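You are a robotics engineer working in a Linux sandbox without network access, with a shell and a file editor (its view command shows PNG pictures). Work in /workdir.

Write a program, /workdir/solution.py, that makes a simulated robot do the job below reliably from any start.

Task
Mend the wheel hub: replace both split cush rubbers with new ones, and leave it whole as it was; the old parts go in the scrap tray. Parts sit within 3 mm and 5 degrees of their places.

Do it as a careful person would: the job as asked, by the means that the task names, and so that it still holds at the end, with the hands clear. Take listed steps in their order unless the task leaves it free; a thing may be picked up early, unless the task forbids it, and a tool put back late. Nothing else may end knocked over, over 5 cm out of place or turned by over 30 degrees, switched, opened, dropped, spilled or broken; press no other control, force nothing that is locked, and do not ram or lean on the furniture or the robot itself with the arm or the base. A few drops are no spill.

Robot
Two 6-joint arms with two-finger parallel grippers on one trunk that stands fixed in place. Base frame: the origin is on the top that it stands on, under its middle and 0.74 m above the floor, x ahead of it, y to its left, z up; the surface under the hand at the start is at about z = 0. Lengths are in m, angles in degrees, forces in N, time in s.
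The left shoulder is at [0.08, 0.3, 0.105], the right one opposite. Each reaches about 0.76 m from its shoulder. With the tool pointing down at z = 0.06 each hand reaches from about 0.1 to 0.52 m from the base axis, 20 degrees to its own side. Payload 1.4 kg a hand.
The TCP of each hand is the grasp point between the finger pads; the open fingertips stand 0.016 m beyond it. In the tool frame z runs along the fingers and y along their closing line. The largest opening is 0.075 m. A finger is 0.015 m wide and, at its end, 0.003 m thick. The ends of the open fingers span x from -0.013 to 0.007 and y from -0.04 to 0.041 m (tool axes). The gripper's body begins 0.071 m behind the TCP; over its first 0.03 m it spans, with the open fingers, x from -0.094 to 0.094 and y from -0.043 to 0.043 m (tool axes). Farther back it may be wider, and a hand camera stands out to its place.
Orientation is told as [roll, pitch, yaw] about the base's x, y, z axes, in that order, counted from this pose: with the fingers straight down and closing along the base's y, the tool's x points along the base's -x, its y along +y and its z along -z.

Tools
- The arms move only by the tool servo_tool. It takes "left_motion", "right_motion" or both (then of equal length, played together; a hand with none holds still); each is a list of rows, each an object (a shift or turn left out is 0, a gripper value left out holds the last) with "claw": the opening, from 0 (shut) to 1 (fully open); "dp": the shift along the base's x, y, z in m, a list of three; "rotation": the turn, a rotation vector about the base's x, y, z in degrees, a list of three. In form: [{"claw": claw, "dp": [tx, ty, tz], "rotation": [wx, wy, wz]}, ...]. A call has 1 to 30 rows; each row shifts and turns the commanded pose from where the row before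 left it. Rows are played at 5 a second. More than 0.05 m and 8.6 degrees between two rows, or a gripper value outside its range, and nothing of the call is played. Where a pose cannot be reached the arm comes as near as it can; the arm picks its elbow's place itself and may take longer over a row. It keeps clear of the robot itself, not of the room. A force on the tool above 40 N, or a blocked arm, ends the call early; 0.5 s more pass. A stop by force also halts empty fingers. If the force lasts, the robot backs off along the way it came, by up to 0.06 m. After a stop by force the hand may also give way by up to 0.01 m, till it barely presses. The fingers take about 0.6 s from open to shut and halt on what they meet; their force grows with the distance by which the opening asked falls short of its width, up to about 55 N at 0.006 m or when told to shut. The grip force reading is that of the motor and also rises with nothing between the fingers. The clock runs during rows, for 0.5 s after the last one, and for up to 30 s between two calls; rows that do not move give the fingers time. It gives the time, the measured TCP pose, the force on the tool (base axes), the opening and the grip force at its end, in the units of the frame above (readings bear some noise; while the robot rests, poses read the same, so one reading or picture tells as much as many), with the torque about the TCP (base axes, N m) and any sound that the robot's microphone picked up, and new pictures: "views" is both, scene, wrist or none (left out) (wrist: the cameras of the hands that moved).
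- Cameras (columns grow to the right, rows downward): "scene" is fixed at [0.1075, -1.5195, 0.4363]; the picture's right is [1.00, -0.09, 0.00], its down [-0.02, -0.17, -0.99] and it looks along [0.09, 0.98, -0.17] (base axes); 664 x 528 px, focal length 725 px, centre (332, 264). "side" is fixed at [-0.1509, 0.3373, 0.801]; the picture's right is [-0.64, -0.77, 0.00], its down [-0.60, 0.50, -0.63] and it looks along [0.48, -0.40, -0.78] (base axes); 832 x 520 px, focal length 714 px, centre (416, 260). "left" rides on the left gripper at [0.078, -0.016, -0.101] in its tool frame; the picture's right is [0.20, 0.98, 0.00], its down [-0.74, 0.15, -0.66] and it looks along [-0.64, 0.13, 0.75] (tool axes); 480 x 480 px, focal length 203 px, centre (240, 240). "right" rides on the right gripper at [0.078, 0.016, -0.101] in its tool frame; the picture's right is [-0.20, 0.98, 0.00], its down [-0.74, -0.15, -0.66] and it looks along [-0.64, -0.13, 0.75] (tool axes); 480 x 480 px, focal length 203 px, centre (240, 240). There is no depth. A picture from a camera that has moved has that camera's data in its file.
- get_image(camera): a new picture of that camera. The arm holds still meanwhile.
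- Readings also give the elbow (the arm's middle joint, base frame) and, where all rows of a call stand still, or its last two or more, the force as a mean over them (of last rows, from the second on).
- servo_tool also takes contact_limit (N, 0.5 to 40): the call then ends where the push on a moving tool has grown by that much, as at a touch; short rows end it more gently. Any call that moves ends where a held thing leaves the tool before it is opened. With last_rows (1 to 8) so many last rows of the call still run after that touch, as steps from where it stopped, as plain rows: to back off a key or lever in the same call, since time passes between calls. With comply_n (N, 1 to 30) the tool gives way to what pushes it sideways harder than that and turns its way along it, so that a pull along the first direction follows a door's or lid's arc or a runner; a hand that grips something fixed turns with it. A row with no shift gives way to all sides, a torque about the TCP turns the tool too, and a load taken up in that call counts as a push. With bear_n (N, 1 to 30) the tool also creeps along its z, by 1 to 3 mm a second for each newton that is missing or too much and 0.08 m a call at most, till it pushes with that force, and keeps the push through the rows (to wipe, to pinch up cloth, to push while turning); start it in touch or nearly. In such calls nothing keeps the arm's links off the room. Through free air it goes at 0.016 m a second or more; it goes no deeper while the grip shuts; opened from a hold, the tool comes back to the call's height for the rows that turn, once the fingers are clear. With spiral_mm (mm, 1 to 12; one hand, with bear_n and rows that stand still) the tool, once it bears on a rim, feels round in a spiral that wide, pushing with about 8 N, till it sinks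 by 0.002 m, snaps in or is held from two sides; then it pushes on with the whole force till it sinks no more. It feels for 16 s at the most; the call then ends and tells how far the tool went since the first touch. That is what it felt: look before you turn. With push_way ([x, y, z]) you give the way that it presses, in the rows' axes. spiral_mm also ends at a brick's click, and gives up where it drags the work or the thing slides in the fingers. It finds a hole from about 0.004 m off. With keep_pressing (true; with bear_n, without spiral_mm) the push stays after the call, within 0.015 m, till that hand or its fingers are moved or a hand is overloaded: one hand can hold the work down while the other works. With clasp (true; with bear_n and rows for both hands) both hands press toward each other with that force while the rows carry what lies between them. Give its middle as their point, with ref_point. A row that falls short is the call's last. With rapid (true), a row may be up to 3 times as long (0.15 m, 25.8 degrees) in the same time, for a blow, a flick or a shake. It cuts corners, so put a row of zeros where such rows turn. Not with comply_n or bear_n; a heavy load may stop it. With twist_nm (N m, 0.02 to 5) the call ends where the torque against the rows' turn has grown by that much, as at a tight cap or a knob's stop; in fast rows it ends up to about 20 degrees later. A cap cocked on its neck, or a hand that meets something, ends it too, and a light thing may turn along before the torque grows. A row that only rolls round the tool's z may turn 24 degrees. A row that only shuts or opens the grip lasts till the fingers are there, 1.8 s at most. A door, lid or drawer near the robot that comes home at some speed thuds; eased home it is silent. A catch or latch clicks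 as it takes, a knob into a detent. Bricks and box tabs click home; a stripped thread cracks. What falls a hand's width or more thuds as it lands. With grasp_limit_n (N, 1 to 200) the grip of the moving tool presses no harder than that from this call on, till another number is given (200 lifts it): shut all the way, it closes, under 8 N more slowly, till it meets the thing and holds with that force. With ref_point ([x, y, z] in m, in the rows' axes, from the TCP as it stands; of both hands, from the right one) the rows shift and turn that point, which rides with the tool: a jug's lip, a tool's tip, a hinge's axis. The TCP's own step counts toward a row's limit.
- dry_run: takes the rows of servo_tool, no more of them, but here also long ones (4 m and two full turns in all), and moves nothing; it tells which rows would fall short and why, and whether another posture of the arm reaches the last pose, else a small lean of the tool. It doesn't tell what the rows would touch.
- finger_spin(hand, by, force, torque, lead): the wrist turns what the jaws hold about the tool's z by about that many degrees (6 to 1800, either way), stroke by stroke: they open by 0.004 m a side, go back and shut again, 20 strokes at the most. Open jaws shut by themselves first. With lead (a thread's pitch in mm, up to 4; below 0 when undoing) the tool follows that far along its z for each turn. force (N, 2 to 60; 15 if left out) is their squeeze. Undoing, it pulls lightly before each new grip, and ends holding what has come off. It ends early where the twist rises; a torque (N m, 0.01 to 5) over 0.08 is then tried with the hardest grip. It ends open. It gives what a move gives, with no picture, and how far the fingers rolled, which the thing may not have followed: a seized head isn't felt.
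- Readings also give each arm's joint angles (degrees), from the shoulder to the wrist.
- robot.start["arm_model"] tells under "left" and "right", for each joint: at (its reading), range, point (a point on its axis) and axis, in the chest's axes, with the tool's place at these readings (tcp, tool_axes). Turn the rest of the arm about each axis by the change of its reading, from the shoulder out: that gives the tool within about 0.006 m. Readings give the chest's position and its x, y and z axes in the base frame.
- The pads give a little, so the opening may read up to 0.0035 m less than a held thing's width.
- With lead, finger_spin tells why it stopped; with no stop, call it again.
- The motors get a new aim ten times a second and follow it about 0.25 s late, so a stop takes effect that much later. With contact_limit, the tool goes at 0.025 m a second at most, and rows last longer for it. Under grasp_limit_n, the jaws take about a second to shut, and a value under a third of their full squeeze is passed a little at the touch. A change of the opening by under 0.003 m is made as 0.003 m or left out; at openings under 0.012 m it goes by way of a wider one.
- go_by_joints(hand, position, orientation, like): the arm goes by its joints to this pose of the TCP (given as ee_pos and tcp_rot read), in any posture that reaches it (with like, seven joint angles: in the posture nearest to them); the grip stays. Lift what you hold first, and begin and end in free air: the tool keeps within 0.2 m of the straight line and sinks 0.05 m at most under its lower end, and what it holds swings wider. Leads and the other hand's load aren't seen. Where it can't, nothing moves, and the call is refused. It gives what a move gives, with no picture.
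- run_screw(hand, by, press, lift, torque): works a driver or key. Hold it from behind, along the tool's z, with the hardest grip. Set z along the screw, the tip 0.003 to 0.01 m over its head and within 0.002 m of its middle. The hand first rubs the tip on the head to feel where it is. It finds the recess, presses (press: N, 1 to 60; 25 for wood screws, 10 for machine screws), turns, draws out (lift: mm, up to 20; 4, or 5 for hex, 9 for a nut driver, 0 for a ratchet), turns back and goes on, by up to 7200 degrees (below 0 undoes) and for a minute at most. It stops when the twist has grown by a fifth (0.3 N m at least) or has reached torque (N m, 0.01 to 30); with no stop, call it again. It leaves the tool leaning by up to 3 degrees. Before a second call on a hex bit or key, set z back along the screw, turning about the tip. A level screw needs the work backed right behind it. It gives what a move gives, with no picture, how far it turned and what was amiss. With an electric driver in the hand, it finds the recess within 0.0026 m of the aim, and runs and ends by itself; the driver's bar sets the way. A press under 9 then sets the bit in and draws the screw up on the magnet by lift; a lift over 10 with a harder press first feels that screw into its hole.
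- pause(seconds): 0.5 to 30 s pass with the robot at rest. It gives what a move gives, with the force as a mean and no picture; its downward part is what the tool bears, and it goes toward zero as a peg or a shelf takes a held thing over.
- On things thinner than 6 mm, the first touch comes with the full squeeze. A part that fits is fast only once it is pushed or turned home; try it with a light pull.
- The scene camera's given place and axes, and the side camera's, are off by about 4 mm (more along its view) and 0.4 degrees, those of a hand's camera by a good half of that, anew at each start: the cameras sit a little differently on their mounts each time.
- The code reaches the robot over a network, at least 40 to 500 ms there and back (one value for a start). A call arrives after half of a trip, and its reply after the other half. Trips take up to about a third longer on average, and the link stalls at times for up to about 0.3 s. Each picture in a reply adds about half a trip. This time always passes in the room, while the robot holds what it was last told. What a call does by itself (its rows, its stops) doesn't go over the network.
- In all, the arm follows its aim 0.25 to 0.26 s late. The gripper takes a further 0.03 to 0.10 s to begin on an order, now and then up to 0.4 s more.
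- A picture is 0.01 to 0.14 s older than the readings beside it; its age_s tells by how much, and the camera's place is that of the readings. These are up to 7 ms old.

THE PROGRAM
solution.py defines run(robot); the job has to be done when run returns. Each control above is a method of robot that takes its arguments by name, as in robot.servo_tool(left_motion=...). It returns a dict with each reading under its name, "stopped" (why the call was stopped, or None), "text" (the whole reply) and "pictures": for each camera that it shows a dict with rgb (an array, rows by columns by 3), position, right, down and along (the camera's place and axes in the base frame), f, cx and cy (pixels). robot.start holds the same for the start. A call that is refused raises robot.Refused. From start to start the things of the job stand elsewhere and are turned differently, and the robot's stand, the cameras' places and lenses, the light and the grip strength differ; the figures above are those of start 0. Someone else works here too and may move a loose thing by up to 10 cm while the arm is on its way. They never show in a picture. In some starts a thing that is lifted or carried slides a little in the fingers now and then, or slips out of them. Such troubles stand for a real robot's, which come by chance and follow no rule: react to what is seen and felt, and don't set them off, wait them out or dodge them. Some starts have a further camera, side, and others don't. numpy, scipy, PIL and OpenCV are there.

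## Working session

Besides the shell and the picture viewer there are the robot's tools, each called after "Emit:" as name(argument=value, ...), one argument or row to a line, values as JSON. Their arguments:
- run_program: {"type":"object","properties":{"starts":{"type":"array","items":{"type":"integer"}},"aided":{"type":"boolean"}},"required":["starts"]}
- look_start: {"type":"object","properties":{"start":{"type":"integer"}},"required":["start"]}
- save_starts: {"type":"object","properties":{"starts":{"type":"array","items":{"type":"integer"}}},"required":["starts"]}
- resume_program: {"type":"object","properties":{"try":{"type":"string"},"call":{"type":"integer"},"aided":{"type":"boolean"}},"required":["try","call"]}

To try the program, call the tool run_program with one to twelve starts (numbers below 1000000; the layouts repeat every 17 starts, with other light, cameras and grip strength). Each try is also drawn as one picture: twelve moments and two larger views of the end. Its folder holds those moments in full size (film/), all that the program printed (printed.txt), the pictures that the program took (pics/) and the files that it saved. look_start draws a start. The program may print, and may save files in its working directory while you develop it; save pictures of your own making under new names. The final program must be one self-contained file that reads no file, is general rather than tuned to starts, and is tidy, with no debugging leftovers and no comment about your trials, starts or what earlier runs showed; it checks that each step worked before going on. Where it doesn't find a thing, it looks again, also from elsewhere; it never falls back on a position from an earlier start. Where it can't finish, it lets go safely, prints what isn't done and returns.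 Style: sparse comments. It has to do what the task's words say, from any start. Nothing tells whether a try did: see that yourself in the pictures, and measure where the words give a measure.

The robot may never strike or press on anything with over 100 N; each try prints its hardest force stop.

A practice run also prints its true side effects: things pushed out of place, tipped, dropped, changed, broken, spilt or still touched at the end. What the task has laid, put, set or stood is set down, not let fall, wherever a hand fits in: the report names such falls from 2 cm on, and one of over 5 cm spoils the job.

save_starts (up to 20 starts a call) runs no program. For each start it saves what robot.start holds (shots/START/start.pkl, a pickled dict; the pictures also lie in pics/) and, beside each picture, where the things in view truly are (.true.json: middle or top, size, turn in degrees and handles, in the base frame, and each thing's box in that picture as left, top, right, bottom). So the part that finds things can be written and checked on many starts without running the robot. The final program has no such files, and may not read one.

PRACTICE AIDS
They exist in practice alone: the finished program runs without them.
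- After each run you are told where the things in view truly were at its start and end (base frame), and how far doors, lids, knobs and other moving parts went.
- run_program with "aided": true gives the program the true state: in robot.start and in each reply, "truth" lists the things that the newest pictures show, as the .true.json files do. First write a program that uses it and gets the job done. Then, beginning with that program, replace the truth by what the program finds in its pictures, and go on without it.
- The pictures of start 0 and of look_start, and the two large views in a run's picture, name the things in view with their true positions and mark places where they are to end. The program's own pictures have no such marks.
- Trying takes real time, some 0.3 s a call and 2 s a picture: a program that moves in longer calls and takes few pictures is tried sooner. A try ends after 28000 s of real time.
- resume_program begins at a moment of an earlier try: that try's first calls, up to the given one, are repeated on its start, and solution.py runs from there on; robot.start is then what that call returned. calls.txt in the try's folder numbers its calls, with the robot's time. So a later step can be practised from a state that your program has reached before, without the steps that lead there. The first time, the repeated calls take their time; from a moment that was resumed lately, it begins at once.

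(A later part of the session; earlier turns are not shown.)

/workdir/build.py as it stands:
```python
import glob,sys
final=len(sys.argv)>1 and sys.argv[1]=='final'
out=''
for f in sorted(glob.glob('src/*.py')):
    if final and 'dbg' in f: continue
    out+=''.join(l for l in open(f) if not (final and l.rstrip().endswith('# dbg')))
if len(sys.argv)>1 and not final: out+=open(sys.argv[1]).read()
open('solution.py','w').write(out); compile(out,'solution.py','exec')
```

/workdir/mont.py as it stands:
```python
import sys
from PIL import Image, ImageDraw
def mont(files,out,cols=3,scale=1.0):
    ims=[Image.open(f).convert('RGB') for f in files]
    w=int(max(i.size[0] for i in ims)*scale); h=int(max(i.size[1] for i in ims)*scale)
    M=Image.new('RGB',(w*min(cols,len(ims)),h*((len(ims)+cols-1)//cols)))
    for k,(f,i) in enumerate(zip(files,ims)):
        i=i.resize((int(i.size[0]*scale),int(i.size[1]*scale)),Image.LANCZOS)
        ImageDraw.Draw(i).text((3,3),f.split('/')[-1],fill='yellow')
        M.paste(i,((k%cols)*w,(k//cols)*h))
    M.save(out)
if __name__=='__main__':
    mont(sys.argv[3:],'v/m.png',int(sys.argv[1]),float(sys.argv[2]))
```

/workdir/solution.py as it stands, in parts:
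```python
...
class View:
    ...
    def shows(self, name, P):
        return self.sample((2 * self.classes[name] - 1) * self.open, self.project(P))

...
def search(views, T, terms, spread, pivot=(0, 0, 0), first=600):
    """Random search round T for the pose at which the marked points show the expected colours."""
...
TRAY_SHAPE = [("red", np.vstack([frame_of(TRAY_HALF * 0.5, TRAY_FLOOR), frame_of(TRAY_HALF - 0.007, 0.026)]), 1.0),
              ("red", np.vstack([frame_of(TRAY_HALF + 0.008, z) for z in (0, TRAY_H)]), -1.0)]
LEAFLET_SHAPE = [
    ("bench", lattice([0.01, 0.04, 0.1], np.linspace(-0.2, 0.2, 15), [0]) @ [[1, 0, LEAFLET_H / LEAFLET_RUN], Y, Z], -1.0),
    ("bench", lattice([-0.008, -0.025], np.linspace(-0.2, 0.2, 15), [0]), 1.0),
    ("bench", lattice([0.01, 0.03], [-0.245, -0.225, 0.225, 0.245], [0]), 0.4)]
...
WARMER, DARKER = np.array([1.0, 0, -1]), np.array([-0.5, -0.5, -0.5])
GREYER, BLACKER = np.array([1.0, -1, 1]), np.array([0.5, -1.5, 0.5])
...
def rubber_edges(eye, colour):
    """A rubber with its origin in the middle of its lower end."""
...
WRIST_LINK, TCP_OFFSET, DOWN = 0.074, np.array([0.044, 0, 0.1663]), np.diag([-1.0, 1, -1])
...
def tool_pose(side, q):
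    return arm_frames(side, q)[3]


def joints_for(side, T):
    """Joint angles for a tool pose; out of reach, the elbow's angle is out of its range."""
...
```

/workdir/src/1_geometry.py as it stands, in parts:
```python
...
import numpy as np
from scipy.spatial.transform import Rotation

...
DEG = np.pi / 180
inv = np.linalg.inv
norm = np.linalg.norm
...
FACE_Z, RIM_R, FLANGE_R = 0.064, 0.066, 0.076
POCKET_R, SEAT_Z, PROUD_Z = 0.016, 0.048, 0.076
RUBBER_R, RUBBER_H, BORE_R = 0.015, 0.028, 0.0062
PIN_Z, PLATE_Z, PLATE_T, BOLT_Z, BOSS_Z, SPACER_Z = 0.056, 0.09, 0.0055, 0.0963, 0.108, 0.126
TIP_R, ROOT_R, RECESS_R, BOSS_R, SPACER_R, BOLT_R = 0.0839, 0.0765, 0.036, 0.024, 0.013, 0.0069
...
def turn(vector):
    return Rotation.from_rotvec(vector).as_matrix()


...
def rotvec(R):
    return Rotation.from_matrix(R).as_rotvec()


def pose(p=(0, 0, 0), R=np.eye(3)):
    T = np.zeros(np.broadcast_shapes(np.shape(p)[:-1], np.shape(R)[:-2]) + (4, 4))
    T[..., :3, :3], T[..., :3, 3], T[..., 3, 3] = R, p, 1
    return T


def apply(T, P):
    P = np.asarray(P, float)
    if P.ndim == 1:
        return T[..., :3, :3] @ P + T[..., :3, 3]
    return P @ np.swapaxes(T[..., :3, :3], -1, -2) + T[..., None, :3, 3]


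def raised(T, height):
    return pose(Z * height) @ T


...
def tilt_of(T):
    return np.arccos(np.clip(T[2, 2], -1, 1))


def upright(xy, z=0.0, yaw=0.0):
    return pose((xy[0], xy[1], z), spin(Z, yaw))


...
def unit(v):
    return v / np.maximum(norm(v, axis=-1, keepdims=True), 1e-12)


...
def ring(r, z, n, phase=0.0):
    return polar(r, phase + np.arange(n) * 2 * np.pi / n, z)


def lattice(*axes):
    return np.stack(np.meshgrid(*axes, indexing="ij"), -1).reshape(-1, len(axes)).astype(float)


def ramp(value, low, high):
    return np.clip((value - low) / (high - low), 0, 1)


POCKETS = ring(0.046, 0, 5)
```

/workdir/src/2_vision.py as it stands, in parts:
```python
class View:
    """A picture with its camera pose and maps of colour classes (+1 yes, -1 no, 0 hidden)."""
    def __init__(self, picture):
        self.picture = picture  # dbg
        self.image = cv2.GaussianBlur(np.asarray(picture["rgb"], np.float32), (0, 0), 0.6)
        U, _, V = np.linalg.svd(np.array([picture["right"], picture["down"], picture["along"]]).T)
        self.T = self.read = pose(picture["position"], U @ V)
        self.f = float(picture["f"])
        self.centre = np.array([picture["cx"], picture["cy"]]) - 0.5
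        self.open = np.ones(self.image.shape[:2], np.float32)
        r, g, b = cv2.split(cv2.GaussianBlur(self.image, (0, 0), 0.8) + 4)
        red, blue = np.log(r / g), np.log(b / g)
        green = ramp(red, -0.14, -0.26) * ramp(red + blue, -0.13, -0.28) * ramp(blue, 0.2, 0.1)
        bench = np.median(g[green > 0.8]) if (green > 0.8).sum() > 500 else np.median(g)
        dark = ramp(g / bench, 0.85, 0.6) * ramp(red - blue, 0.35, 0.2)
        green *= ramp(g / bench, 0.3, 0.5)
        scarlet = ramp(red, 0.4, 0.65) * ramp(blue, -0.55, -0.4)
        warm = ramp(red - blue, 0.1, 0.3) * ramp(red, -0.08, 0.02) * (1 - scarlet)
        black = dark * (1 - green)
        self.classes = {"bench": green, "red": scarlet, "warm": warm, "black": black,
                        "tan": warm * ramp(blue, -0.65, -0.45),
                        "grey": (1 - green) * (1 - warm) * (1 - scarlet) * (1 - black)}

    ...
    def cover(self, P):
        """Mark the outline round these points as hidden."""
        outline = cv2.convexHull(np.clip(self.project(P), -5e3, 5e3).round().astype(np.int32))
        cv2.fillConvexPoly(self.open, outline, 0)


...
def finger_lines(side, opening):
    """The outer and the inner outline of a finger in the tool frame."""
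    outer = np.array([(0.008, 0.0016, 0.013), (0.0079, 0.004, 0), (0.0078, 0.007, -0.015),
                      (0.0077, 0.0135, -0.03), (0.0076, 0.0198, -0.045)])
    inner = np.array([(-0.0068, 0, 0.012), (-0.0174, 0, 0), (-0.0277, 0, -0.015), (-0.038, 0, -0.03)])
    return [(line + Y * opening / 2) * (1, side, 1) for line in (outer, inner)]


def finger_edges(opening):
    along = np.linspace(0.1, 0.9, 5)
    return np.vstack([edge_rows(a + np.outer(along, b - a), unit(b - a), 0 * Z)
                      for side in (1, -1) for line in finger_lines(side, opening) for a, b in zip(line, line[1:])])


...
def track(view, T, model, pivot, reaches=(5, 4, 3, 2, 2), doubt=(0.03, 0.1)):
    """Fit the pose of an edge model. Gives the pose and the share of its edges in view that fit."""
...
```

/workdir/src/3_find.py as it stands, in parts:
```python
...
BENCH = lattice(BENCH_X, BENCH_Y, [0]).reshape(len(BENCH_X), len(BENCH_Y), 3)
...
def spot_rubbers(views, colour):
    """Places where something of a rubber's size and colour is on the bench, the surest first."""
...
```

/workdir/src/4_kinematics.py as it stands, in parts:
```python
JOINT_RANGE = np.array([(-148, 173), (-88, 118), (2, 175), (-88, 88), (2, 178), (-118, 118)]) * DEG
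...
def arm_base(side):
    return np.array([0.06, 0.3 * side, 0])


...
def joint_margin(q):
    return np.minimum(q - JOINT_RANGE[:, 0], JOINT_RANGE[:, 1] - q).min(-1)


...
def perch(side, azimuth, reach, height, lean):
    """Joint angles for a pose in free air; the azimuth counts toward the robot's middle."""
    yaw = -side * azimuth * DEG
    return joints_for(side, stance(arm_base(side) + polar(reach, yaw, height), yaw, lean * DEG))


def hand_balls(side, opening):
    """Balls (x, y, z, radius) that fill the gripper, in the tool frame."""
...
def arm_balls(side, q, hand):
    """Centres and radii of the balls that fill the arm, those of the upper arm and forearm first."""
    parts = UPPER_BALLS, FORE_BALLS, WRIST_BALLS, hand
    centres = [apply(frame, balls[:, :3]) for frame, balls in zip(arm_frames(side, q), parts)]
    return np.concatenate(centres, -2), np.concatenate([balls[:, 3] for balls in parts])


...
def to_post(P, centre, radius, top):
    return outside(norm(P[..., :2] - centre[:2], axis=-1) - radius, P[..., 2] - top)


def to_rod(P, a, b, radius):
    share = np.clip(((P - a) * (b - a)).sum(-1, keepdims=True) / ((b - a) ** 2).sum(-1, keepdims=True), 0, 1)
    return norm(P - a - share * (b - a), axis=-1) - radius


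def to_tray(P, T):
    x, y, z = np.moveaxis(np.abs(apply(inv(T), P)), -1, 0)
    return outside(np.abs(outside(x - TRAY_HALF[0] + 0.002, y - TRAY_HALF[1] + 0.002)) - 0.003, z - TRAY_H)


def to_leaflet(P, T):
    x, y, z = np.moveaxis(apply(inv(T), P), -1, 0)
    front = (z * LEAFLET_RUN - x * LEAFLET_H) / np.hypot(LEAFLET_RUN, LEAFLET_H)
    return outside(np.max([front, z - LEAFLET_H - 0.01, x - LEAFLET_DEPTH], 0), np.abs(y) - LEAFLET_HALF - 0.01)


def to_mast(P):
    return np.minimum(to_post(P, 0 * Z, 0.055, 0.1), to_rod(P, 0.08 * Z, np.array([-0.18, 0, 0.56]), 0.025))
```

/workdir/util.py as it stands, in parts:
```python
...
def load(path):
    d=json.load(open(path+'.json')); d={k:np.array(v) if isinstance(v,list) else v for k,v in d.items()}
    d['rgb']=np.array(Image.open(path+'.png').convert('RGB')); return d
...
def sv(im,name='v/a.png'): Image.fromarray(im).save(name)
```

```bash
cd /workdir; cat > src/5_arm.py <<'EOF'


OPEN = 0.075
TIP = np.array([0, 0, 0.016])
JOINT_DOUBT = np.array([0.4, 0.5, 0.7, 1.5, 1.5, 2.5]) * DEG


def gripper_outlines(opening):
    """Point sets in the tool frame whose outlines hide the gripper in its camera's picture."""
    outlines = [lattice([-0.1, -0.002], [-0.052, 0.052], [-0.11, -0.06]), lattice([-0.1, -0.005], [-0.045, 0.045], [-0.1, -0.2])]
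    for side in (1, -1):
        root = (lattice([-0.085, 0.008], [0, 0.028], [-0.06]) + Y * opening / 2) * (1, side, 1)
        tip = (lattice([-0.004, 0.008], [0, 0.002], [0.016]) + Y * opening / 2) * (1, side, 1)
        outlines.append(np.vstack(finger_lines(side, opening) + [root, tip]))
    return outlines


class Arm:
    """One arm. Its readings are corrected by what its camera sees of things that stand upright."""

    def __init__(self, robot, name):
        self.robot, self.name, self.side = robot, name, 1 if name == "left" else -1
        self.offsets, self.sights, self.mount_errors = np.zeros(6), [], []
        self.load = self.hold = None
        self.note(robot.start)

    def note(self, reply):
        R = Rotation.from_euler("xyz", reply[f"{self.name}_tcp_rot"], degrees=True).as_matrix()
        self.read = pose(reply[f"{self.name}_ee_pos"], R @ DOWN)
        self.width = float(reply[f"{self.name}_gripper_width"])
        self.force = np.array(reply[f"{self.name}_force"], float)
        self.picture = (reply.get("pictures") or {}).get(self.name)
        self.stopped = reply.get("stopped")
        record(self, reply)  # dbg

    @property
    def q(self):
        return joints_for(self.side, self.read) + self.offsets

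    @property
    def T(self):
        return tool_pose(self.side, self.q)

    def look(self):
        if self.picture is None:
            self.send([{"dp": [0, 0, 0]}], views="wrist")
        view, self.picture = View(self.picture), None
        view.T = inv(self.read) @ view.T
        if self.load is None and self.width > OPEN - 0.001:
            reaches = (4, 3, 2, 2) if len(self.mount_errors) > 2 else (9, 7, 5, 4, 3, 2, 2)
            T, quality = track(view, pose(-self.mount_error), lambda eye: finger_edges(self.width), 0 * Z,
                               reaches, doubt=(0.005, 1e-4))
            say("      mount", self.name, (T[:3, 3] * -1000).round(1), round(quality, 2))  # dbg
            if quality > 0.55:
                self.mount_errors.append(-T[:3, 3])
        view.T = view.mount = pose(self.mount_error) @ view.T
        for outline_points in gripper_outlines(self.width):
            view.cover(outline_points)
        view.open = cv2.erode(view.open, np.ones((3, 3)))
        view.T = self.T @ view.mount
        keep(self, view)  # dbg
        return view

    @property
    def mount_error(self):
        return np.median(self.mount_errors, 0) if self.mount_errors else np.zeros(3)

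    def calibrate(self, view, T, pivot, height):
        """Learn the joints' offsets from an upright thing whose pivot is at this height. Gives its new pose."""
        seen = inv(self.T) @ T
        if tilt_of(T) > 8 * DEG or abs(apply(T, pivot)[2] - height) > 0.02:
            return T
        nearness = min(1.0, 0.18 / norm(apply(T, pivot) - view.eye)) ** 2
        self.sights = self.sights[-11:] + [(self.q - self.offsets, seen @ pose(pivot), height, nearness)]
        q, things, heights, weights = (np.array(column) for column in zip(*self.sights))
        weights = weights * np.maximum(0.5 ** np.arange(len(weights))[::-1], 0.15)

        def misfit(offsets):
            P = tool_pose(self.side, q + offsets) @ things
            errors = np.column_stack([P[:, :2, 2] / (0.3 * DEG), (P[:, 2, 3] - heights) / 0.0008])
            return np.r_[(errors * weights[:, None]).ravel(), offsets / JOINT_DOUBT]

        self.offsets = least_squares(misfit, self.offsets, x_scale=DEG).x
        view.T = self.T @ view.mount
        say("      offsets", self.name, (self.offsets / DEG).round(2), "was", brief(T, pivot[2]), "now", brief(self.T @ seen, pivot[2]))  # dbg
        return self.T @ seen

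    def send(self, rows, **options):
        self.note(self.robot.servo_tool(**{f"{self.name}_motion": rows}, **options))

    def play(self, poses, opening=None, look=False, **options):
        """Go through these tool poses, one a row."""
        poses = list(tool_pose(self.side, joints_for(self.side, np.array(poses)) - self.offsets))
        poses.append(poses[-1])
        while poses:
            part, poses = [self.read] + poses[:30], poses[30:]
            rows = [{"dp": (b - a)[:3, 3].tolist(), "rotation": (rotvec(b[:3, :3] @ a[:3, :3].T) / DEG).tolist()}
                    for a, b in zip(part, part[1:])]
            if opening is not None:
                rows[0]["claw"] = min(1.0, opening / OPEN)
            self.send(rows, **options, **({"views": "wrist"} if look and not poses else {}))
            if self.stopped:
                break

    def follow(self, waypoints, **options):
        """Go by the joints through these postures."""
        pace = 0.035 if self.load is None else 0.025
        poses = []
        for a, b in zip([self.q] + waypoints, waypoints):
            fine = tool_pose(self.side, np.linspace(a, b, 9))
            shift = norm(np.diff(fine[:, :3, 3], axis=0), axis=1).max()
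            angle = norm(rotvec(fine[1:, :3, :3] @ np.swapaxes(fine[:-1, :3, :3], 1, 2)), axis=1).max()
            rows = int(8 * max(shift / pace, angle / (6.5 * DEG))) + 1
            poses.extend(tool_pose(self.side, np.linspace(a, b, rows + 1)[1:]))
        self.play(poses, **options)

    def glide(self, goal, pace=0.012, **options):
        """Go straight to a tool pose."""
        start = self.T
        shift, angle = (goal - start)[:3, 3], rotvec(goal[:3, :3] @ start[:3, :3].T)
        rows = int(max(norm(shift) / pace, norm(angle) / (4 * DEG))) + 1
        share = np.arange(1, rows + 1)[:, None] / rows
        self.play(pose(start[:3, 3] + share * shift, turn(share * angle) @ start[:3, :3]), **options)
        say("      glide off", ((self.T - goal)[:3, 3] * 1000).round(1), (rotvec(self.T[:3, :3] @ goal[:3, :3].T) / DEG).round(1))  # dbg

    def grip(self, opening, **options):
        self.send([{"claw": min(1.0, opening / OPEN)}, {"dp": [0, 0, 0]}], **options)
EOF
sed -i 's/^from scipy.spatial.transform import Rotation/from scipy.optimize import least_squares\nfrom scipy.spatial.transform import Rotation/' src/1_geometry.py
sed -i 's/self.T = self.read = pose(picture/self.T = pose(picture/' src/2_vision.py
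cat > src/9_dbg.py <<'EOF'


import pickle, os, time
np.set_printoptions(precision=4, suppress=True, linewidth=200)
QUIET = ["      pocket"]
RECORDS, VIEWS, LINES = [], [], []
TRUTH = {}


def say(*a):
    LINES.append(" ".join(str(x) for x in a))
    if not str(a[0]).startswith("    "):
        print(*a)


def brief(T, z=0.0):
    return f"{(apply(T, Z * z) * 1000).round(1)} rot {np.degrees(rotvec(T[:3, :3])).round(1)}"


def record(arm, reply):
    RECORDS.append((arm.name, {k: v for k, v in reply.items() if k != "pictures"}))
    n = arm.name
    say(f"    [{len(RECORDS) - 2}] t {reply.get('time')} {n} {reply[n + '_ee_pos']} {reply[n + '_tcp_rot']} F {reply[n + '_force']} w {reply[n + '_gripper_width']} {reply[n + '_grasp_force']}",
        str(reply.get("stopped") or "")[:150], reply.get("sound") or "")
    if reply.get("truth"):
        new = [f"{t['name'][:7]} {t['centre']} {t['yaw']} {t['tilt']}" for t in reply["truth"] if "centre" in t and any(k in t["name"] for k in ("cush", "carrier", "spacer", "wheel hub", "tray")) and "leaflet" not in t["name"]]
        fresh = [t for t in new if t not in TRUTH]
        TRUTH.update({t: 1 for t in new})
        if fresh:
            say("      TRUTH", "; ".join(fresh))


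def keep(arm, view):
    VIEWS.append((len(RECORDS) - 2, arm.name, view, arm.T, arm.width))
    if len(VIEWS) > 12:
        flush(len(VIEWS) - 12)


def flush(upto):
    for i in range(upto):
        if VIEWS[i] is not None:
            n, name, view, T, width = VIEWS[i]
            cv2.imwrite(f"o{n:03d}_{name}.jpg", overlay(view, 2, 3)[..., ::-1], [cv2.IMWRITE_JPEG_QUALITY, 85])
            KEPT.append(dict(n=n, name=name, T=view.T, tool=T, width=width, position=view.picture["position"]))
            VIEWS[i] = None


KEPT = []


def finish():
    flush(len(VIEWS))
    open("log.txt", "w").write("\n".join(LINES) + "\n")
    pickle.dump((RECORDS, KEPT), open("log.pkl", "wb"))


def overlay(view, k=2, last=3):
    im = cv2.resize(np.clip(255 * (np.asarray(view.picture["rgb"]) / 255) ** 0.8, 0, 255).astype(np.uint8), None, fx=k, fy=k, interpolation=cv2.INTER_CUBIC)
    hid = cv2.resize(view.open, None, fx=k, fy=k, interpolation=cv2.INTER_NEAREST) < 0.5
    im[..., 2][hid] = np.minimum(255, im[..., 2][hid].astype(int) + 45)
    for uv, ok in getattr(view, "drawn", [])[-last:]:
        for u, o in zip((uv + 0.5) * k - 0.5, ok):
            if np.abs(u).max() < 5000:
                cv2.circle(im, (int(round(u[0])), int(round(u[1]))), 1, (0, 255, 0) if o else (255, 0, 255), -1)
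    return im
EOF
python3 build.py; cat > t_mask.py <<'EOF'
from solution import *
from util import sv
class R: pass
ims=[]
for tag,h,rep in pickle.load(open('runs/004_start0/log.pkl','rb')):
    if h in rep['pictures']:
        r=R(); r.start=pickle.load(open('shots/0/start.pkl','rb')); a=Arm(r,h); a.look(); a.note(rep); v=a.look(); ims.append(overlay(v,2)[300:,80:880]); print(tag,h,a.width,a.mount_errors)
sv(np.vstack([np.hstack([ims[1],ims[3]]),np.hstack([ims[9],ims[12]])]))
EOF
python3 t_mask.py
```

```text
go right 0.064 [array([ 0.0022, -0.0013,  0.0025])]
go right 0.064 [array([ 0.0022, -0.0013,  0.0025])]
shut right 0.0464 [array([ 0.0022, -0.0013,  0.0025])]
lift right 0.0462 [array([ 0.0022, -0.0013,  0.0025])]
go right 0.0462 [array([ 0.0022, -0.0013,  0.0025])]
go right 0.0462 [array([ 0.0022, -0.0013,  0.0025])]
down right 0.0462 [array([ 0.0022, -0.0013,  0.0025])]
open right 0.0642 [array([ 0.0022, -0.0013,  0.0025])]
up right 0.0642 [array([ 0.0022, -0.0013,  0.0025])]
go left 0.075 [array([ 0.001 , -0.0001, -0.0016]), array([ 0.0001, -0.0002, -0.0009])]
go left 0.075 [array([ 0.001 , -0.0001, -0.0016]), array([ 0.0004, -0.0003, -0.0018])]
go left 0.041 [array([ 0.001 , -0.0001, -0.0016])]
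go left 0.041 [array([ 0.001 , -0.0001, -0.0016])]
rel left 0.041 [array([ 0.001 , -0.0001, -0.0016])]
```

View /workdir/v/a.png

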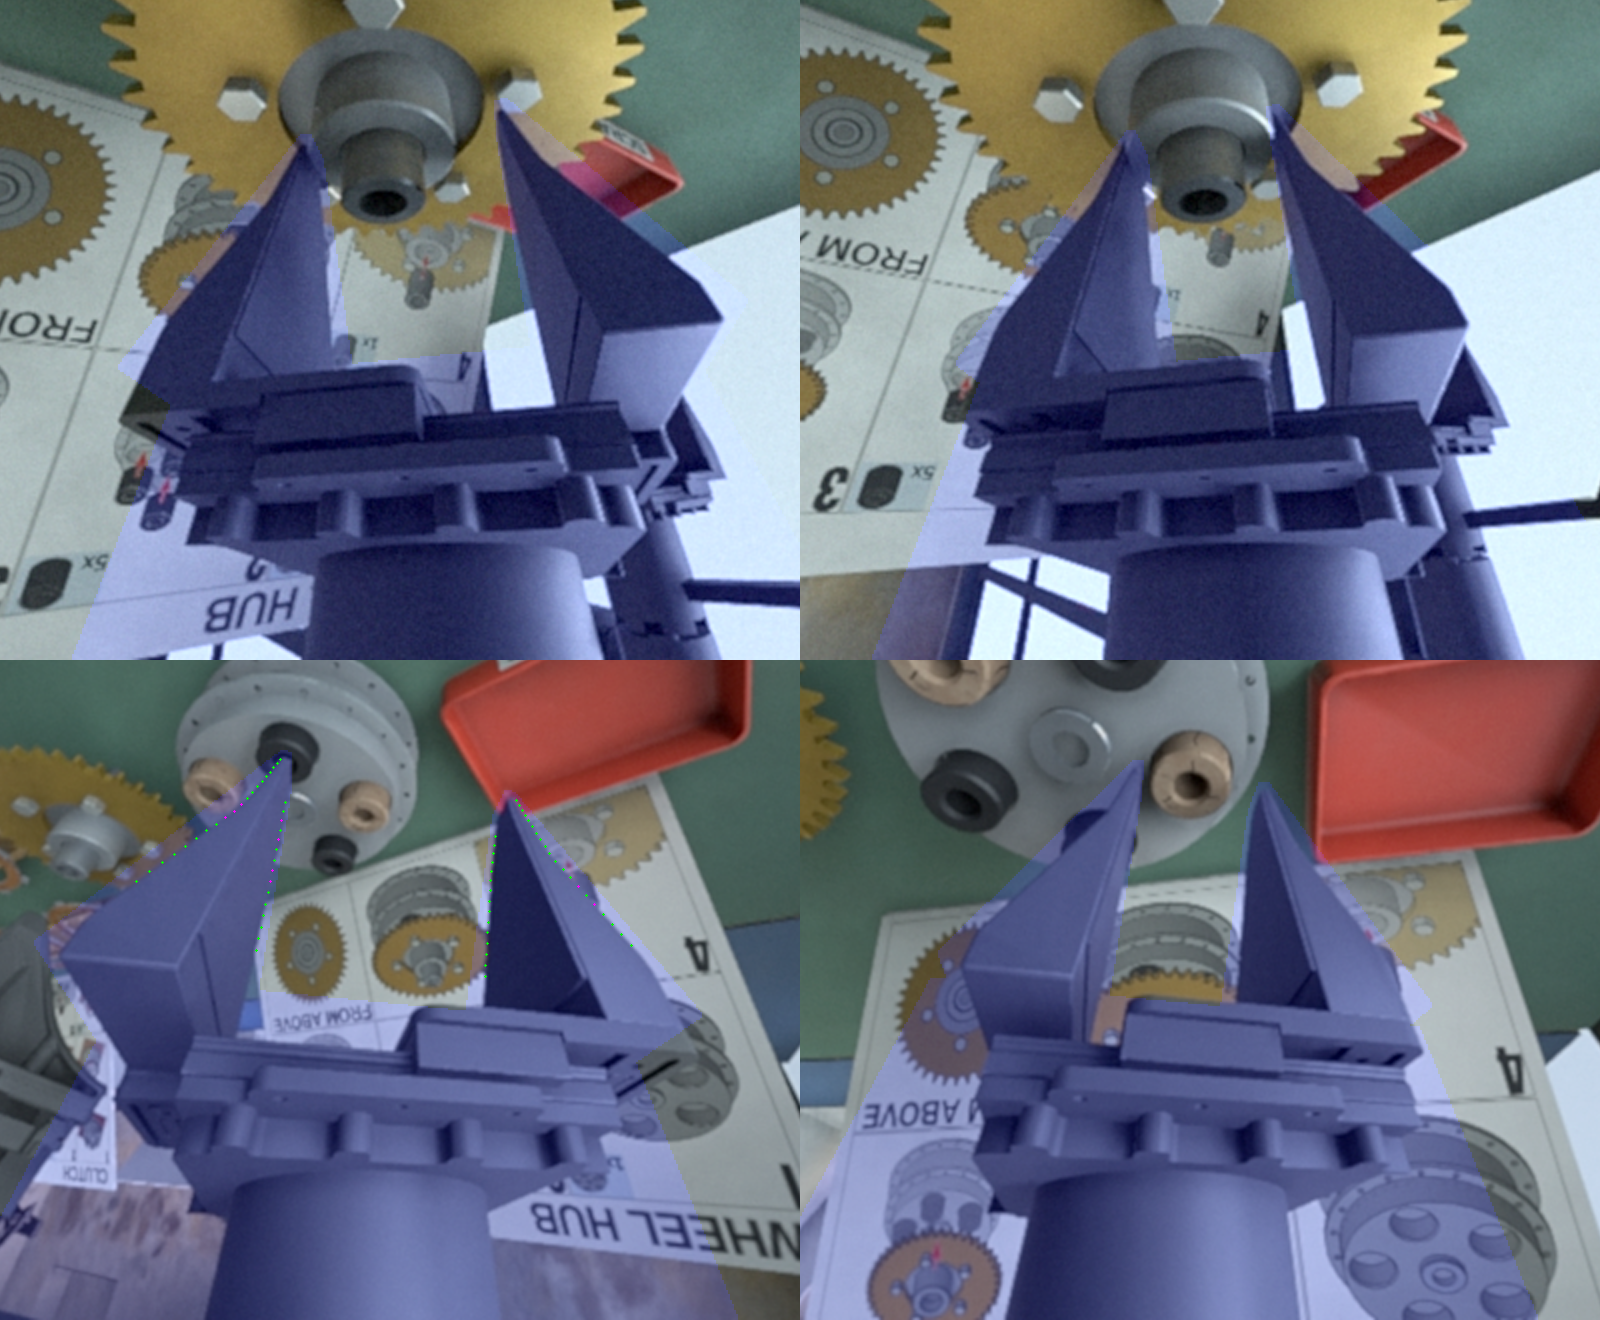

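```bash
cd /workdir; cat >> src/3_find.py <<'EOF'


def find_rubber(view, guess, kind, span):
    """A rubber that stands on the bench within span of the guess."""
    colour, step = ("tan", WARMER) if kind == "split" else ("black", BLACKER)
    places = [p for p in spot_rubbers([view], colour) if norm(p - guess[:2, 3]) < span]
    for place in sorted(places, key=lambda p: norm(p - guess[:2, 3])):
        T, quality = track(view, upright(place), lambda eye: rubber_edges(eye, step), Z * RUBBER_H / 2,
                           (6, 4, 3, 2, 2), doubt=(0.005, 0.005))
        say("      rubber", brief(T), round(quality, 2))  # dbg
        if quality > 0.6 and abs(T[2, 3]) < 0.012:
            return T
    return None


def find_tray(views, guess, span):
    T, score = search(views, guess, TRAY_SHAPE, (span, span, 0, 0, 0, np.pi / 2), first=6000)
    say("      tray", brief(T), round(score, 2))  # dbg
    return T if score > 0.3 else None


def find_leaflet(views):
    T, score = search(views, upright((0.45, 0.1)), LEAFLET_SHAPE, (0.2, 0.35, 0, 0, 0, 0.4), first=8000)
    say("      leaflet", brief(T), round(score, 2))  # dbg
    return T if score > 0.3 else None


def spot_carrier(views):
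    """Places where the sprocket may be, on the hub."""
    grid = BENCH[::2, ::2].reshape(-1, 3)
    score = sum(weight * view.shows(name, grid[:, None] + P[::2]).mean(1)
                for name, P, weight in CARRIER_DISC for view in views)
    places = []
    for _ in range(3):
        places.append(upright(grid[score.argmax()]))
        score[norm(grid - places[-1][:3, 3], axis=1) < 0.08] = -np.inf
    return places
EOF
cat > src/6_scene.py <<'EOF'


class Thing:
    def __init__(self, kind, T):
        self.kind, self.T = kind, T

    @property
    def balls(self):
        if self.kind == "carrier":
            return np.vstack([np.column_stack([P, np.full(len(P), radius)]) for P, radius in
                              ((ring(0.076, PLATE_Z - 0.003, 14), 0.01), (POCKETS + Z * (PIN_Z + 0.007), 0.007))])
        return np.array([(0, 0, RUBBER_H / 2, 0.019)])

    def distance(self, P):
        local = apply(inv(self.T), P)
        if self.kind == "carrier":
            return np.minimum(to_post(local, 0 * Z, TIP_R, BOLT_Z), to_post(local, 0 * Z, BOSS_R, SPACER_Z))
        if self.kind == "hub":
            return np.minimum(to_post(local, 0 * Z, FLANGE_R, 0.046), to_post(local, 0 * Z, RIM_R, PROUD_Z))
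        if self.kind == "tray":
            return to_tray(local)
        if self.kind == "leaflet":
            return to_leaflet(local)
        return to_post(local, 0 * Z, RUBBER_R, RUBBER_H)


class Planner:
    """Finds stances and routes that keep an arm clear of the things and of the robot."""

    def __init__(self, arms):
        self.arms, self.things = arms, []

    def gaps(self, arm, q, opening, skip=()):
        """For each obstacle, how far the arm and its load stay from it in these postures."""
        hand = hand_balls(arm.side, opening)
        if arm.load is not None:
            balls = arm.load.balls
            hand = np.vstack([hand, np.column_stack([apply(arm.hold, balls[:, :3]), balls[:, 3]])])
        P, radii = arm_balls(arm.side, q, hand)
        gaps = [P[..., 2], to_mast(P)]
        gaps += [thing.distance(P) for thing in self.things if thing not in skip and thing is not arm.load]
        other = self.arms[arm is self.arms[0]]
        centres, sizes = arm_balls(other.side, other.q, hand_balls(other.side, OPEN)[[3, 4, 10, 11, 14, 15, 18]])
        gaps.append((cdist(P.reshape(-1, 3), centres) - sizes).min(1).reshape(P.shape[:-1]) - 0.015)
        gaps = [(gap - radii).min(-1) for gap in gaps]
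        own = np.minimum(to_post(P, arm_base(arm.side), 0.05, 0.15), to_rod(P, P[..., :1, :], P[..., 4:5, :], 0.035))
        return np.array(gaps + [(own - radii)[..., -len(hand):].min(-1)])

    def rate(self, arm, poses, heights, opening, skip=()):
        """The cost of working at each tool pose, coming straight down through these heights."""
        q = joints_for(arm.side, pose(np.outer(heights, Z))[:, None] @ poses)
        margin = joint_margin(q).min(0)
        cost = ramp(margin, 10 * DEG, 0) + 0.3 * (q[0, :, 5] / 1.5) ** 2 + 0.4 * (q[0, :, 4] - np.pi / 2) ** 2
        cost += ramp(q[0, :, 2], 60 * DEG, 25 * DEG)
        cost[margin < 1.5 * DEG] = np.inf
        able = np.isfinite(cost)
        if able.any():
            gaps = self.gaps(arm, q[:, able], opening, skip).min(1)
            cost[able] += np.where(gaps.min(0) > 0.001, 3 * (ramp(gaps[1:], 0.04, 0) ** 2).sum(0), np.inf)
        return cost

    def route(self, arm, goal, opening):
        """Postures that lead to the goal posture."""
        ends = np.array([arm.q, goal])
        T = tool_pose(arm.side, ends)
        inward = unit((arm_base(arm.side) - T[:, :3, 3]) * (1, 1, 0))
        shifts = lattice([0, 0.04, 0.08, 0.14], [0, 0.06, 0.14])
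        vias = joints_for(arm.side, pose(shifts[:, :1, None] * Z + shifts[:, 1:, None] * inward) @ T)
        vias = np.clip(vias, JOINT_RANGE[:, 0] + 2 * DEG, JOINT_RANGE[:, 1] - 2 * DEG)
        vias[0] = ends
        least = np.minimum(self.gaps(arm, ends, opening).min(1) - 0.003, 0.008)

        def cost(a, b, n):
            q = np.linspace(a, b, n)
            gaps = self.gaps(arm, q, opening)
            length = norm(np.diff(tool_pose(arm.side, q)[..., :3, 3], axis=0), axis=-1).sum(0) + 0.1 * norm(b - a, axis=-1)
            near = (ramp(gaps, 0.045, 0) ** 2).sum(0).mean(0)
            return np.where((gaps.min(1).T > least).all(-1).T, length * (1 + 25 * near), np.inf)

        first, last = (cost(np.broadcast_to(ends[i], vias[:, i].shape), vias[:, i], 9) for i in (0, 1))
        total = first[:, None] + cost(*np.broadcast_arrays(vias[:, None, 0], vias[None, :, 1]), 25) + last
        if not np.isfinite(total.min()):
            return None
        i, j = np.unravel_index(total.argmin(), total.shape)
        say("      route", shifts[i], shifts[j], round(total.min(), 2))  # dbg
        return [vias[i, 0]] * bool(i) + [vias[j, 1]] * bool(j) + [goal]
EOF
python3 - <<'EOF'
import re
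s=open('src/4_kinematics.py').read()
s=s.replace('''def to_tray(P, T):
    x, y, z = np.moveaxis(np.abs(apply(inv(T), P)), -1, 0)''','''def to_tray(P):
    x, y, z = np.moveaxis(np.abs(P), -1, 0)''').replace('''def to_leaflet(P, T):
    x, y, z = np.moveaxis(apply(inv(T), P), -1, 0)''','''def to_leaflet(P):
    x, y, z = np.moveaxis(P, -1, 0)''')
open('src/4_kinematics.py','w').write(s)
s=open('src/1_geometry.py').read()
s=s.replace('from scipy.spatial.transform','from scipy.spatial.distance import cdist\nfrom scipy.spatial.transform')
open('src/1_geometry.py','w').write(s)
EOF
cat > e_survey.py <<'EOF'


def run(robot):
    arms = [Arm(robot, "left"), Arm(robot, "right")]
    out = {"start": robot.start, "replies": []}
    for arm in arms:
        arm.look()
    for arm in arms:
        up = joints_for(arm.side, raised(arm.T, 0.155 - arm.T[2, 3]))
        arm.follow([up, perch(arm.side, 0, 0.22, 0.22, 25), perch(arm.side, 40, 0.22, 0.22, 25)], look=True)
        out["replies"].append((arm.name, dict(RECORDS[-1][1], pictures={arm.name: arm.picture})))
        arm.look()
    for arm in arms:
        for p in ((45, 0.17, 0.17, 5), (95, 0.15, 0.17, 5), (-30, 0.17, 0.18, 10)):
            if p[0] == 95 and arm.side < 0: continue
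            arm.follow([perch(arm.side, *p)], look=True)
            out["replies"].append((arm.name, dict(RECORDS[-1][1], pictures={arm.name: arm.picture})))
            arm.look()
    pickle.dump(out, open("survey.pkl", "wb"))
    finish()
EOF
python3 build.py e_survey.py; python3 - <<'EOF'
from solution import *
arms=[type('A',(),dict(side=s,load=None,q=perch(s,40,.22,.22,25)))() for s in (1,-1)]
p=Planner(arms)
for a in [(40,.22,.22,25),(45,.17,.17,5),(95,.15,.17,5),(70,.16,.17,5),(-30,.17,.18,10),(-100,.15,.17,5)]:
    q=perch(1,*a); print(a,(q/DEG).round(),p.gaps(arms[0],q,OPEN))
t=time.time(); print(p.route(arms[0],perch(1,-30,.17,.18,10),OPEN),time.time()-t)
EOF
```

```text
(40, 0.22, 0.22, 25) [ 40. -20. 100.  76.  90.  -0.] [0.1193 0.2096 0.1427 0.0851]
(45, 0.17, 0.17, 5) [ 45. -16. 107.  84.  90.   0.] [0.1206 0.1624 0.1527 0.0502]
(95, 0.15, 0.17, 5) [ 95. -20. 110.  85.  90.   0.] [0.1192 0.0625 0.1766 0.0415]
(70, 0.16, 0.17, 5) [ 70. -18. 109.  84.  90.  -0.] [0.12   0.1085 0.1209 0.0458]
(-30, 0.17, 0.18, 10) [-30. -20. 107.  83.  90.  -0.] [0.1194 0.2143 0.3484 0.0523]
(-100, 0.15, 0.17, 5) [-100.  -20.  110.   85.   90.   -0.] [0.1192 0.2145 0.2863 0.0415]
[array([-0.5236, -0.3494,  1.874 ,  1.4424,  1.5708, -0.    ])] 0.07842683792114258
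```

Emit:
run_program(
  starts=[1,2,8,9,14,16],
  aided=true,
)

```text
start 1: the program ran to its end; ended at 24 s after 7 calls; force stops 0; side effects: none; picture: runs/005_start1/film.png
truly, at the start (base frame, m): cush rubber middle [0.091, 0.09, 0.014], turned 154.0 degrees; cush rubber middle [0.162, 0.176, 0.014], turned 131.0 degrees; sprocket carrier middle [0.26, 0.0, 0.082], turned -90.0 degrees; axle spacer middle [0.26, 0.0, 0.112], turned -90.0 degrees; scrap tray top [0.251, 0.291, 0.004], turned 160.0 degrees; cork friction plate middle [0.365, -0.4, 0.016], turned -12.0 degrees; cork friction plate middle [0.205, -0.4, 0.016], turned -64.0 degrees; scrap tray middle [0.251, 0.291, 0.015], turned 160.0 degrees; ribbed board middle [0.365, -0.48, 0.007], turned -90.0 degrees; ribbed board middle [0.205, -0.48, 0.007], turned -90.0 degrees; wheel hub leaflet middle [0.495, -0.089, 0.133], turned -95.0 degrees; cork friction plate middle [0.365, -0.56, 0.016], turned -38.0 degrees; cork friction plate middle [0.205, -0.56, 0.016], turned -90.0 degrees; wheel hub middle [0.26, 0.0, 0.033], turned -90.0 degrees
truly, at the end (base frame, m): cush rubber middle [0.091, 0.09, 0.014], turned 154.0 degrees; cush rubber middle [0.162, 0.176, 0.014], turned 131.0 degrees; sprocket carrier middle [0.26, 0.0, 0.082], turned -90.0 degrees; axle spacer middle [0.26, 0.0, 0.112], turned -90.0 degrees; scrap tray top [0.251, 0.291, 0.004], turned 160.0 degrees; cork friction plate middle [0.205, -0.4, 0.016], turned -64.0 degrees; ribbed board middle [0.205, -0.48, 0.007], turned -90.0 degrees; scrap tray middle [0.251, 0.291, 0.015], turned 160.0 degrees; cork friction plate middle [0.365, -0.4, 0.016], turned -12.0 degrees; cork friction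 plate middle [0.205, -0.56, 0.016], turned -90.0 degrees; ribbed board middle [0.365, -0.48, 0.007], turned -90.0 degrees; cork friction plate middle [0.365, -0.56, 0.016], turned -38.0 degrees; wheel hub middle [0.26, 0.0, 0.033], turned -90.0 degrees; wheel hub leaflet middle [0.495, -0.089, 0.133], turned -95.0 degrees; parts board middle [0.38, -0.75, 0.011], turned -90.0 degrees

start 2: the program ran to its end; ended at 21 s after 7 calls; force stops 0; side effects: none; picture: runs/005_start2/film.png
truly, at the start (base frame, m): cush rubber middle [0.423, -0.063, 0.014], turned 127.0 degrees; cush rubber middle [0.203, -0.166, 0.014], turned 132.0 degrees; cush rubber middle [0.324, -0.094, 0.062], turned -90.0 degrees; sprocket carrier middle [0.31, -0.05, 0.082], turned -90.0 degrees; axle spacer middle [0.31, -0.05, 0.112], turned -90.0 degrees; split cush rubber middle [0.273, -0.077, 0.062], turned -90.0 degrees; scrap tray top [0.351, 0.139, 0.004], turned -40.0 degrees; cork friction plate middle [0.415, -0.45, 0.016], turned -12.0 degrees; scrap tray middle [0.351, 0.139, 0.015], turned -40.0 degrees; cork friction plate middle [0.255, -0.45, 0.016], turned -64.0 degrees; ribbed board middle [0.415, -0.53, 0.007], turned -90.0 degrees; wheel hub middle [0.31, -0.05, 0.033], turned -90.0 degrees; ribbed board middle [0.255, -0.53, 0.007], turned -90.0 degrees; wheel hub leaflet middle [0.583, -0.027, 0.133], turned -89.0 degrees; cork friction plate middle [0.415, -0.61, 0.016], turned -38.0 degrees; cork friction plate middle [0.255, -0.61, 0.016], turned -90.0 degrees
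truly, at the end (base frame, m): cush rubber middle [0.423, -0.063, 0.014], turned 127.0 degrees; cush rubber middle [0.203, -0.166, 0.014], turned 132.0 degrees; cush rubber middle [0.324, -0.094, 0.062], turned -90.0 degrees; sprocket carrier middle [0.31, -0.05, 0.082], turned -90.0 degrees; axle spacer middle [0.31, -0.05, 0.112], turned -90.0 degrees; split cush rubber middle [0.273, -0.077, 0.062], turned -90.0 degrees; scrap tray top [0.351, 0.139, 0.004], turned -40.0 degrees; cork friction plate middle [0.255, -0.45, 0.016], turned -64.0 degrees; ribbed board middle [0.255, -0.53, 0.007], turned -90.0 degrees; cork friction plate middle [0.415, -0.45, 0.016], turned -12.0 degrees; cork friction plate middle [0.255, -0.61, 0.016], turned -90.0 degrees; ribbed board middle [0.415, -0.53, 0.007], turned -90.0 degrees; scrap tray middle [0.351, 0.139, 0.015], turned -40.0 degrees; cork friction plate middle [0.415, -0.61, 0.016], turned -38.0 degrees; wheel hub middle [0.31, -0.05, 0.033], turned -90.0 degrees

start 8: the program ran to its end; ended at 23 s after 7 calls; force stops 0; side effects: none; picture: runs/005_start8/film.png
truly, at the start (base frame, m): cush rubber middle [0.007, 0.42, 0.014], turned -30.0 degrees; cush rubber middle [0.33, 0.322, 0.014], turned 177.0 degrees; cush rubber middle [0.274, 0.156, 0.062], turned -90.0 degrees; sprocket carrier middle [0.26, 0.2, 0.082], turned -90.0 degrees; axle spacer middle [0.26, 0.2, 0.112], turned -90.0 degrees; split cush rubber middle [0.223, 0.173, 0.062], turned -90.0 degrees; scrap tray top [0.21, 0.519, 0.004], turned -22.0 degrees; ribbed board middle [0.365, -0.28, 0.007], turned -90.0 degrees; cork friction plate middle [0.365, -0.36, 0.016], turned -38.0 degrees; wheel hub leaflet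 middle [0.541, 0.231, 0.133], turned -91.0 degrees; cork friction plate middle [0.365, -0.2, 0.016], turned -12.0 degrees; wheel hub middle [0.26, 0.2, 0.033], turned -90.0 degrees; ribbed board middle [0.205, -0.28, 0.007], turned -90.0 degrees; cork friction plate middle [0.205, -0.36, 0.016], turned -90.0 degrees; parts board middle [0.38, -0.55, 0.011], turned -90.0 degrees; clutch leaflet middle [0.555, -0.55, 0.133], turned -90.0 degrees
truly, at the end (base frame, m): cush rubber middle [0.007, 0.42, 0.014], turned -30.0 degrees; cush rubber middle [0.33, 0.322, 0.014], turned 177.0 degrees; cush rubber middle [0.274, 0.156, 0.062], turned -90.0 degrees; sprocket carrier middle [0.26, 0.2, 0.082], turned -90.0 degrees; axle spacer middle [0.26, 0.2, 0.112], turned -90.0 degrees; split cush rubber middle [0.223, 0.173, 0.062], turned -90.0 degrees; scrap tray top [0.21, 0.519, 0.004], turned -22.0 degrees; cork friction plate middle [0.205, -0.36, 0.016], turned -90.0 degrees; ribbed board middle [0.205, -0.28, 0.007], turned -90.0 degrees; scrap tray middle [0.21, 0.519, 0.015], turned -22.0 degrees; cork friction plate middle [0.365, -0.36, 0.016], turned -38.0 degrees; wheel hub middle [0.26, 0.2, 0.033], turned -90.0 degrees; cork friction plate middle [0.205, -0.2, 0.016], turned -64.0 degrees; ribbed board middle [0.365, -0.28, 0.007], turned -90.0 degrees; cork friction plate middle [0.365, -0.2, 0.016], turned -12.0 degrees; parts board middle [0.38, -0.55, 0.011], turned -90.0 degrees

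start 9: the program ran to its end; ended at 23 s after 7 calls; force stops 0; side effects: none; picture: runs/005_start9/film.png
truly, at the start (base frame, m): cush rubber middle [0.001, 0.108, 0.014], turned 12.0 degrees; cush rubber middle [0.223, 0.027, 0.062], turned -90.0 degrees; cush rubber middle [0.135, 0.04, 0.014], turned -89.0 degrees; cush rubber middle [0.274, -0.044, 0.062], turned -90.0 degrees; sprocket carrier middle [0.26, 0.0, 0.082], turned -90.0 degrees; axle spacer middle [0.26, 0.0, 0.112], turned -90.0 degrees; split cush rubber middle [0.223, -0.027, 0.062], turned -90.0 degrees; scrap tray top [0.31, 0.22, 0.004], turned -90.0 degrees; cork friction plate middle [0.365, -0.4, 0.016], turned -12.0 degrees; scrap tray middle [0.31, 0.22, 0.015], turned -90.0 degrees; ribbed board middle [0.365, -0.48, 0.007], turned -90.0 degrees; cork friction plate middle [0.205, -0.4, 0.016], turned -64.0 degrees; cork friction plate middle [0.365, -0.56, 0.016], turned -38.0 degrees; ribbed board middle [0.205, -0.48, 0.007], turned -90.0 degrees; wheel hub leaflet middle [0.525, 0.023, 0.133], turned -94.0 degrees; wheel hub middle [0.26, 0.0, 0.033], turned -90.0 degrees
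truly, at the end (base frame, m): cush rubber middle [0.001, 0.108, 0.014], turned 12.0 degrees; cush rubber middle [0.223, 0.027, 0.062], turned -90.0 degrees; cush rubber middle [0.135, 0.04, 0.014], turned -89.0 degrees; cush rubber middle [0.274, -0.044, 0.062], turned -90.0 degrees; sprocket carrier middle [0.26, 0.0, 0.082], turned -90.0 degrees; axle spacer middle [0.26, 0.0, 0.112], turned -90.0 degrees; split cush rubber middle [0.223, -0.027, 0.062], turned -90.0 degrees; scrap tray top [0.31, 0.22, 0.004], turned -90.0 degrees; cork friction plate middle [0.205, -0.4, 0.016], turned -64.0 degrees; ribbed board middle [0.205, -0.48, 0.007], turned -90.0 degrees; cork friction plate middle [0.365, -0.4, 0.016], turned -12.0 degrees; cork friction plate middle [0.205, -0.56, 0.016], turned -90.0 degrees; ribbed board middle [0.365, -0.48, 0.007], turned -90.0 degrees; scrap tray middle [0.31, 0.22, 0.015], turned -90.0 degrees; cork friction plate middle [0.365, -0.56, 0.016], turned -38.0 degrees; wheel hub middle [0.26, 0.0, 0.033], turned -90.0 degrees

start 14: the program ran to its end; ended at 23 s after 7 calls; force stops 0; side effects: none; picture: runs/005_start14/film.png
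truly, at the start (base frame, m): cush rubber middle [0.285, -0.173, 0.014], turned 21.0 degrees; cush rubber middle [-0.027, 0.246, 0.014], turned -148.0 degrees; sprocket carrier middle [0.21, -0.05, 0.082], turned -90.0 degrees; axle spacer middle [0.21, -0.05, 0.112], turned -90.0 degrees; split cush rubber middle [0.173, -0.077, 0.062], turned -90.0 degrees; scrap tray top [0.257, 0.143, 0.004], turned 66.0 degrees; cork friction plate middle [0.315, -0.45, 0.016], turned -12.0 degrees; scrap tray middle [0.257, 0.143, 0.015], turned 66.0 degrees; ribbed board middle [0.315, -0.53, 0.007], turned -90.0 degrees; wheel hub leaflet middle [0.472, 0.021, 0.133], turned -93.0 degrees; cork friction plate middle [0.155, -0.45, 0.016], turned -64.0 degrees; wheel hub middle [0.21, -0.05, 0.033], turned -90.0 degrees; cork friction plate middle [0.315, -0.61, 0.016], turned -38.0 degrees; ribbed board middle [0.155, -0.53, 0.007], turned -90.0 degrees; cork friction plate middle [0.155, -0.61, 0.016], turned -90.0 degrees
truly, at the end (base frame, m): cush rubber middle [0.285, -0.173, 0.014], turned 21.0 degrees; cush rubber middle [-0.027, 0.246, 0.014], turned -148.0 degrees; sprocket carrier middle [0.21, -0.05, 0.082], turned -90.0 degrees; axle spacer middle [0.21, -0.05, 0.112], turned -90.0 degrees; split cush rubber middle [0.173, -0.077, 0.062], turned -90.0 degrees; scrap tray top [0.257, 0.143, 0.004], turned 66.0 degrees; cork friction plate middle [0.155, -0.45, 0.016], turned -64.0 degrees; cork friction plate middle [0.315, -0.45, 0.016], turned -12.0 degrees; ribbed board middle [0.155, -0.53, 0.007], turned -90.0 degrees; ribbed board middle [0.315, -0.53, 0.007], turned -90.0 degrees; cork friction plate middle [0.155, -0.61, 0.016], turned -90.0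 degrees; scrap tray middle [0.257, 0.143, 0.015], turned 66.0 degrees; cork friction plate middle [0.315, -0.61, 0.016], turned -38.0 degrees; wheel hub middle [0.21, -0.05, 0.033], turned -90.0 degrees; wheel hub leaflet middle [0.472, 0.021, 0.133], turned -93.0 degrees

start 16: the program ran to its end; ended at 21 s after 7 calls; force stops 0; side effects: none; picture: runs/005_start16/film.png
truly, at the start (base frame, m): cush rubber middle [0.137, -0.061, 0.014], turned 85.0 degrees; cush rubber middle [0.251, 0.302, 0.014], turned -160.0 degrees; sprocket carrier middle [0.31, -0.05, 0.082], turned -90.0 degrees; axle spacer middle [0.31, -0.05, 0.112], turned -90.0 degrees; scrap tray top [0.348, 0.112, 0.004], turned 9.0 degrees; cork friction plate middle [0.415, -0.45, 0.016], turned -12.0 degrees; scrap tray middle [0.348, 0.112, 0.015], turned 9.0 degrees; cork friction plate middle [0.255, -0.45, 0.016], turned -64.0 degrees; ribbed board middle [0.415, -0.53, 0.007], turned -90.0 degrees; wheel hub middle [0.31, -0.05, 0.033], turned -90.0 degrees; ribbed board middle [0.255, -0.53, 0.007], turned -90.0 degrees; wheel hub leaflet middle [0.572, -0.048, 0.133], turned -91.0 degrees; cork friction plate middle [0.415, -0.61, 0.016], turned -38.0 degrees
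truly, at the end (base frame, m): cush rubber middle [0.137, -0.061, 0.014], turned 85.0 degrees; cush rubber middle [0.251, 0.302, 0.014], turned -160.0 degrees; sprocket carrier middle [0.31, -0.05, 0.082], turned -90.0 degrees; axle spacer middle [0.31, -0.05, 0.112], turned -90.0 degrees; scrap tray top [0.348, 0.112, 0.004], turned 9.0 degrees; cork friction plate middle [0.255, -0.45, 0.016], turned -64.0 degrees; ribbed board middle [0.255, -0.53, 0.007], turned -90.0 degrees; cork friction plate middle [0.415, -0.45, 0.016], turned -12.0 degrees; cork friction plate middle [0.255, -0.61, 0.016], turned -90.0 degrees; ribbed board middle [0.415, -0.53, 0.007], turned -90.0 degrees; scrap tray middle [0.348, 0.112, 0.015], turned 9.0 degrees; cork friction plate middle [0.415, -0.61, 0.016], turned -38.0 degrees; wheel hub middle [0.31, -0.05, 0.033], turned -90.0 degrees
```

```bash
cd /workdir; ls runs/005_start1; grep -h mount runs/005_start{1,8,14}/log.txt | tr -s ' ' | paste - - - - ; python3 mont.py 4 0.42 runs/005_start{8,14}/o00[1-3]* runs/005_start{8,14}/o00[4-7]*
```

```text
calls.txt
film
film.png
log.pkl
log.txt
o000_left.jpg
o000_right.jpg
o001_left.jpg
o002_right.jpg
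o003_left.jpg
o004_left.jpg
o005_left.jpg
o006_right.jpg
o007_right.jpg
pics
printed.txt
solution.py
survey.pkl
 mount left [-0.4 1.8 0.3] 0.91	 mount right [-2.1 -0.3 1.3] 0.99	 mount left [-0.1 2. 0. ] 0.97	 mount right [-1.5 -0.5 1.4] 0.96
 mount left [-0.4 1.7 -0. ] 0.93	 mount left [ 0.2 1.8 -0.9] 0.9	 mount left [-0.5 1. 0.1] 0.9	 mount right [-1.5 -0.1 1.6] 0.94
 mount right [-2.2 -0.5 1.6] 0.86	 mount left [-1. 0.4 5.1] 0.9	 mount right [-1. -0.8 1.1] 0.97	 mount left [-1.5 0.4 5.2] 0.97
 mount right [-0.9 -1.1 1.2] 0.86	 mount left [-1.5 0.5 5.8] 0.8	 mount left [-1.2 0.1 4.4] 0.73	 mount left [-1.1 0.7 5.4] 0.91
 mount right [-1.4 -1.1 1.3] 1.0	 mount right [-0.5 -0.8 0.8] 0.9	 mount left [ 1.2 -0.3 -1. ] 0.93	 mount right [-4.2 3. 5. ] 0.96
 mount left [ 0.3 -0.1 -0.7] 0.97	 mount right [-4.6 2.8 5.4] 0.96	 mount left [ 0.5 -0.4 -0.8] 0.97	 mount left [ 0.3 -0.4 -2.1] 0.94
 mount left [ 0.6 0.4 -0.8] 0.93	 mount right [-5. 2.8 5.5] 0.96	 mount right [-4.5 2.5 5.6] 0.97	
```

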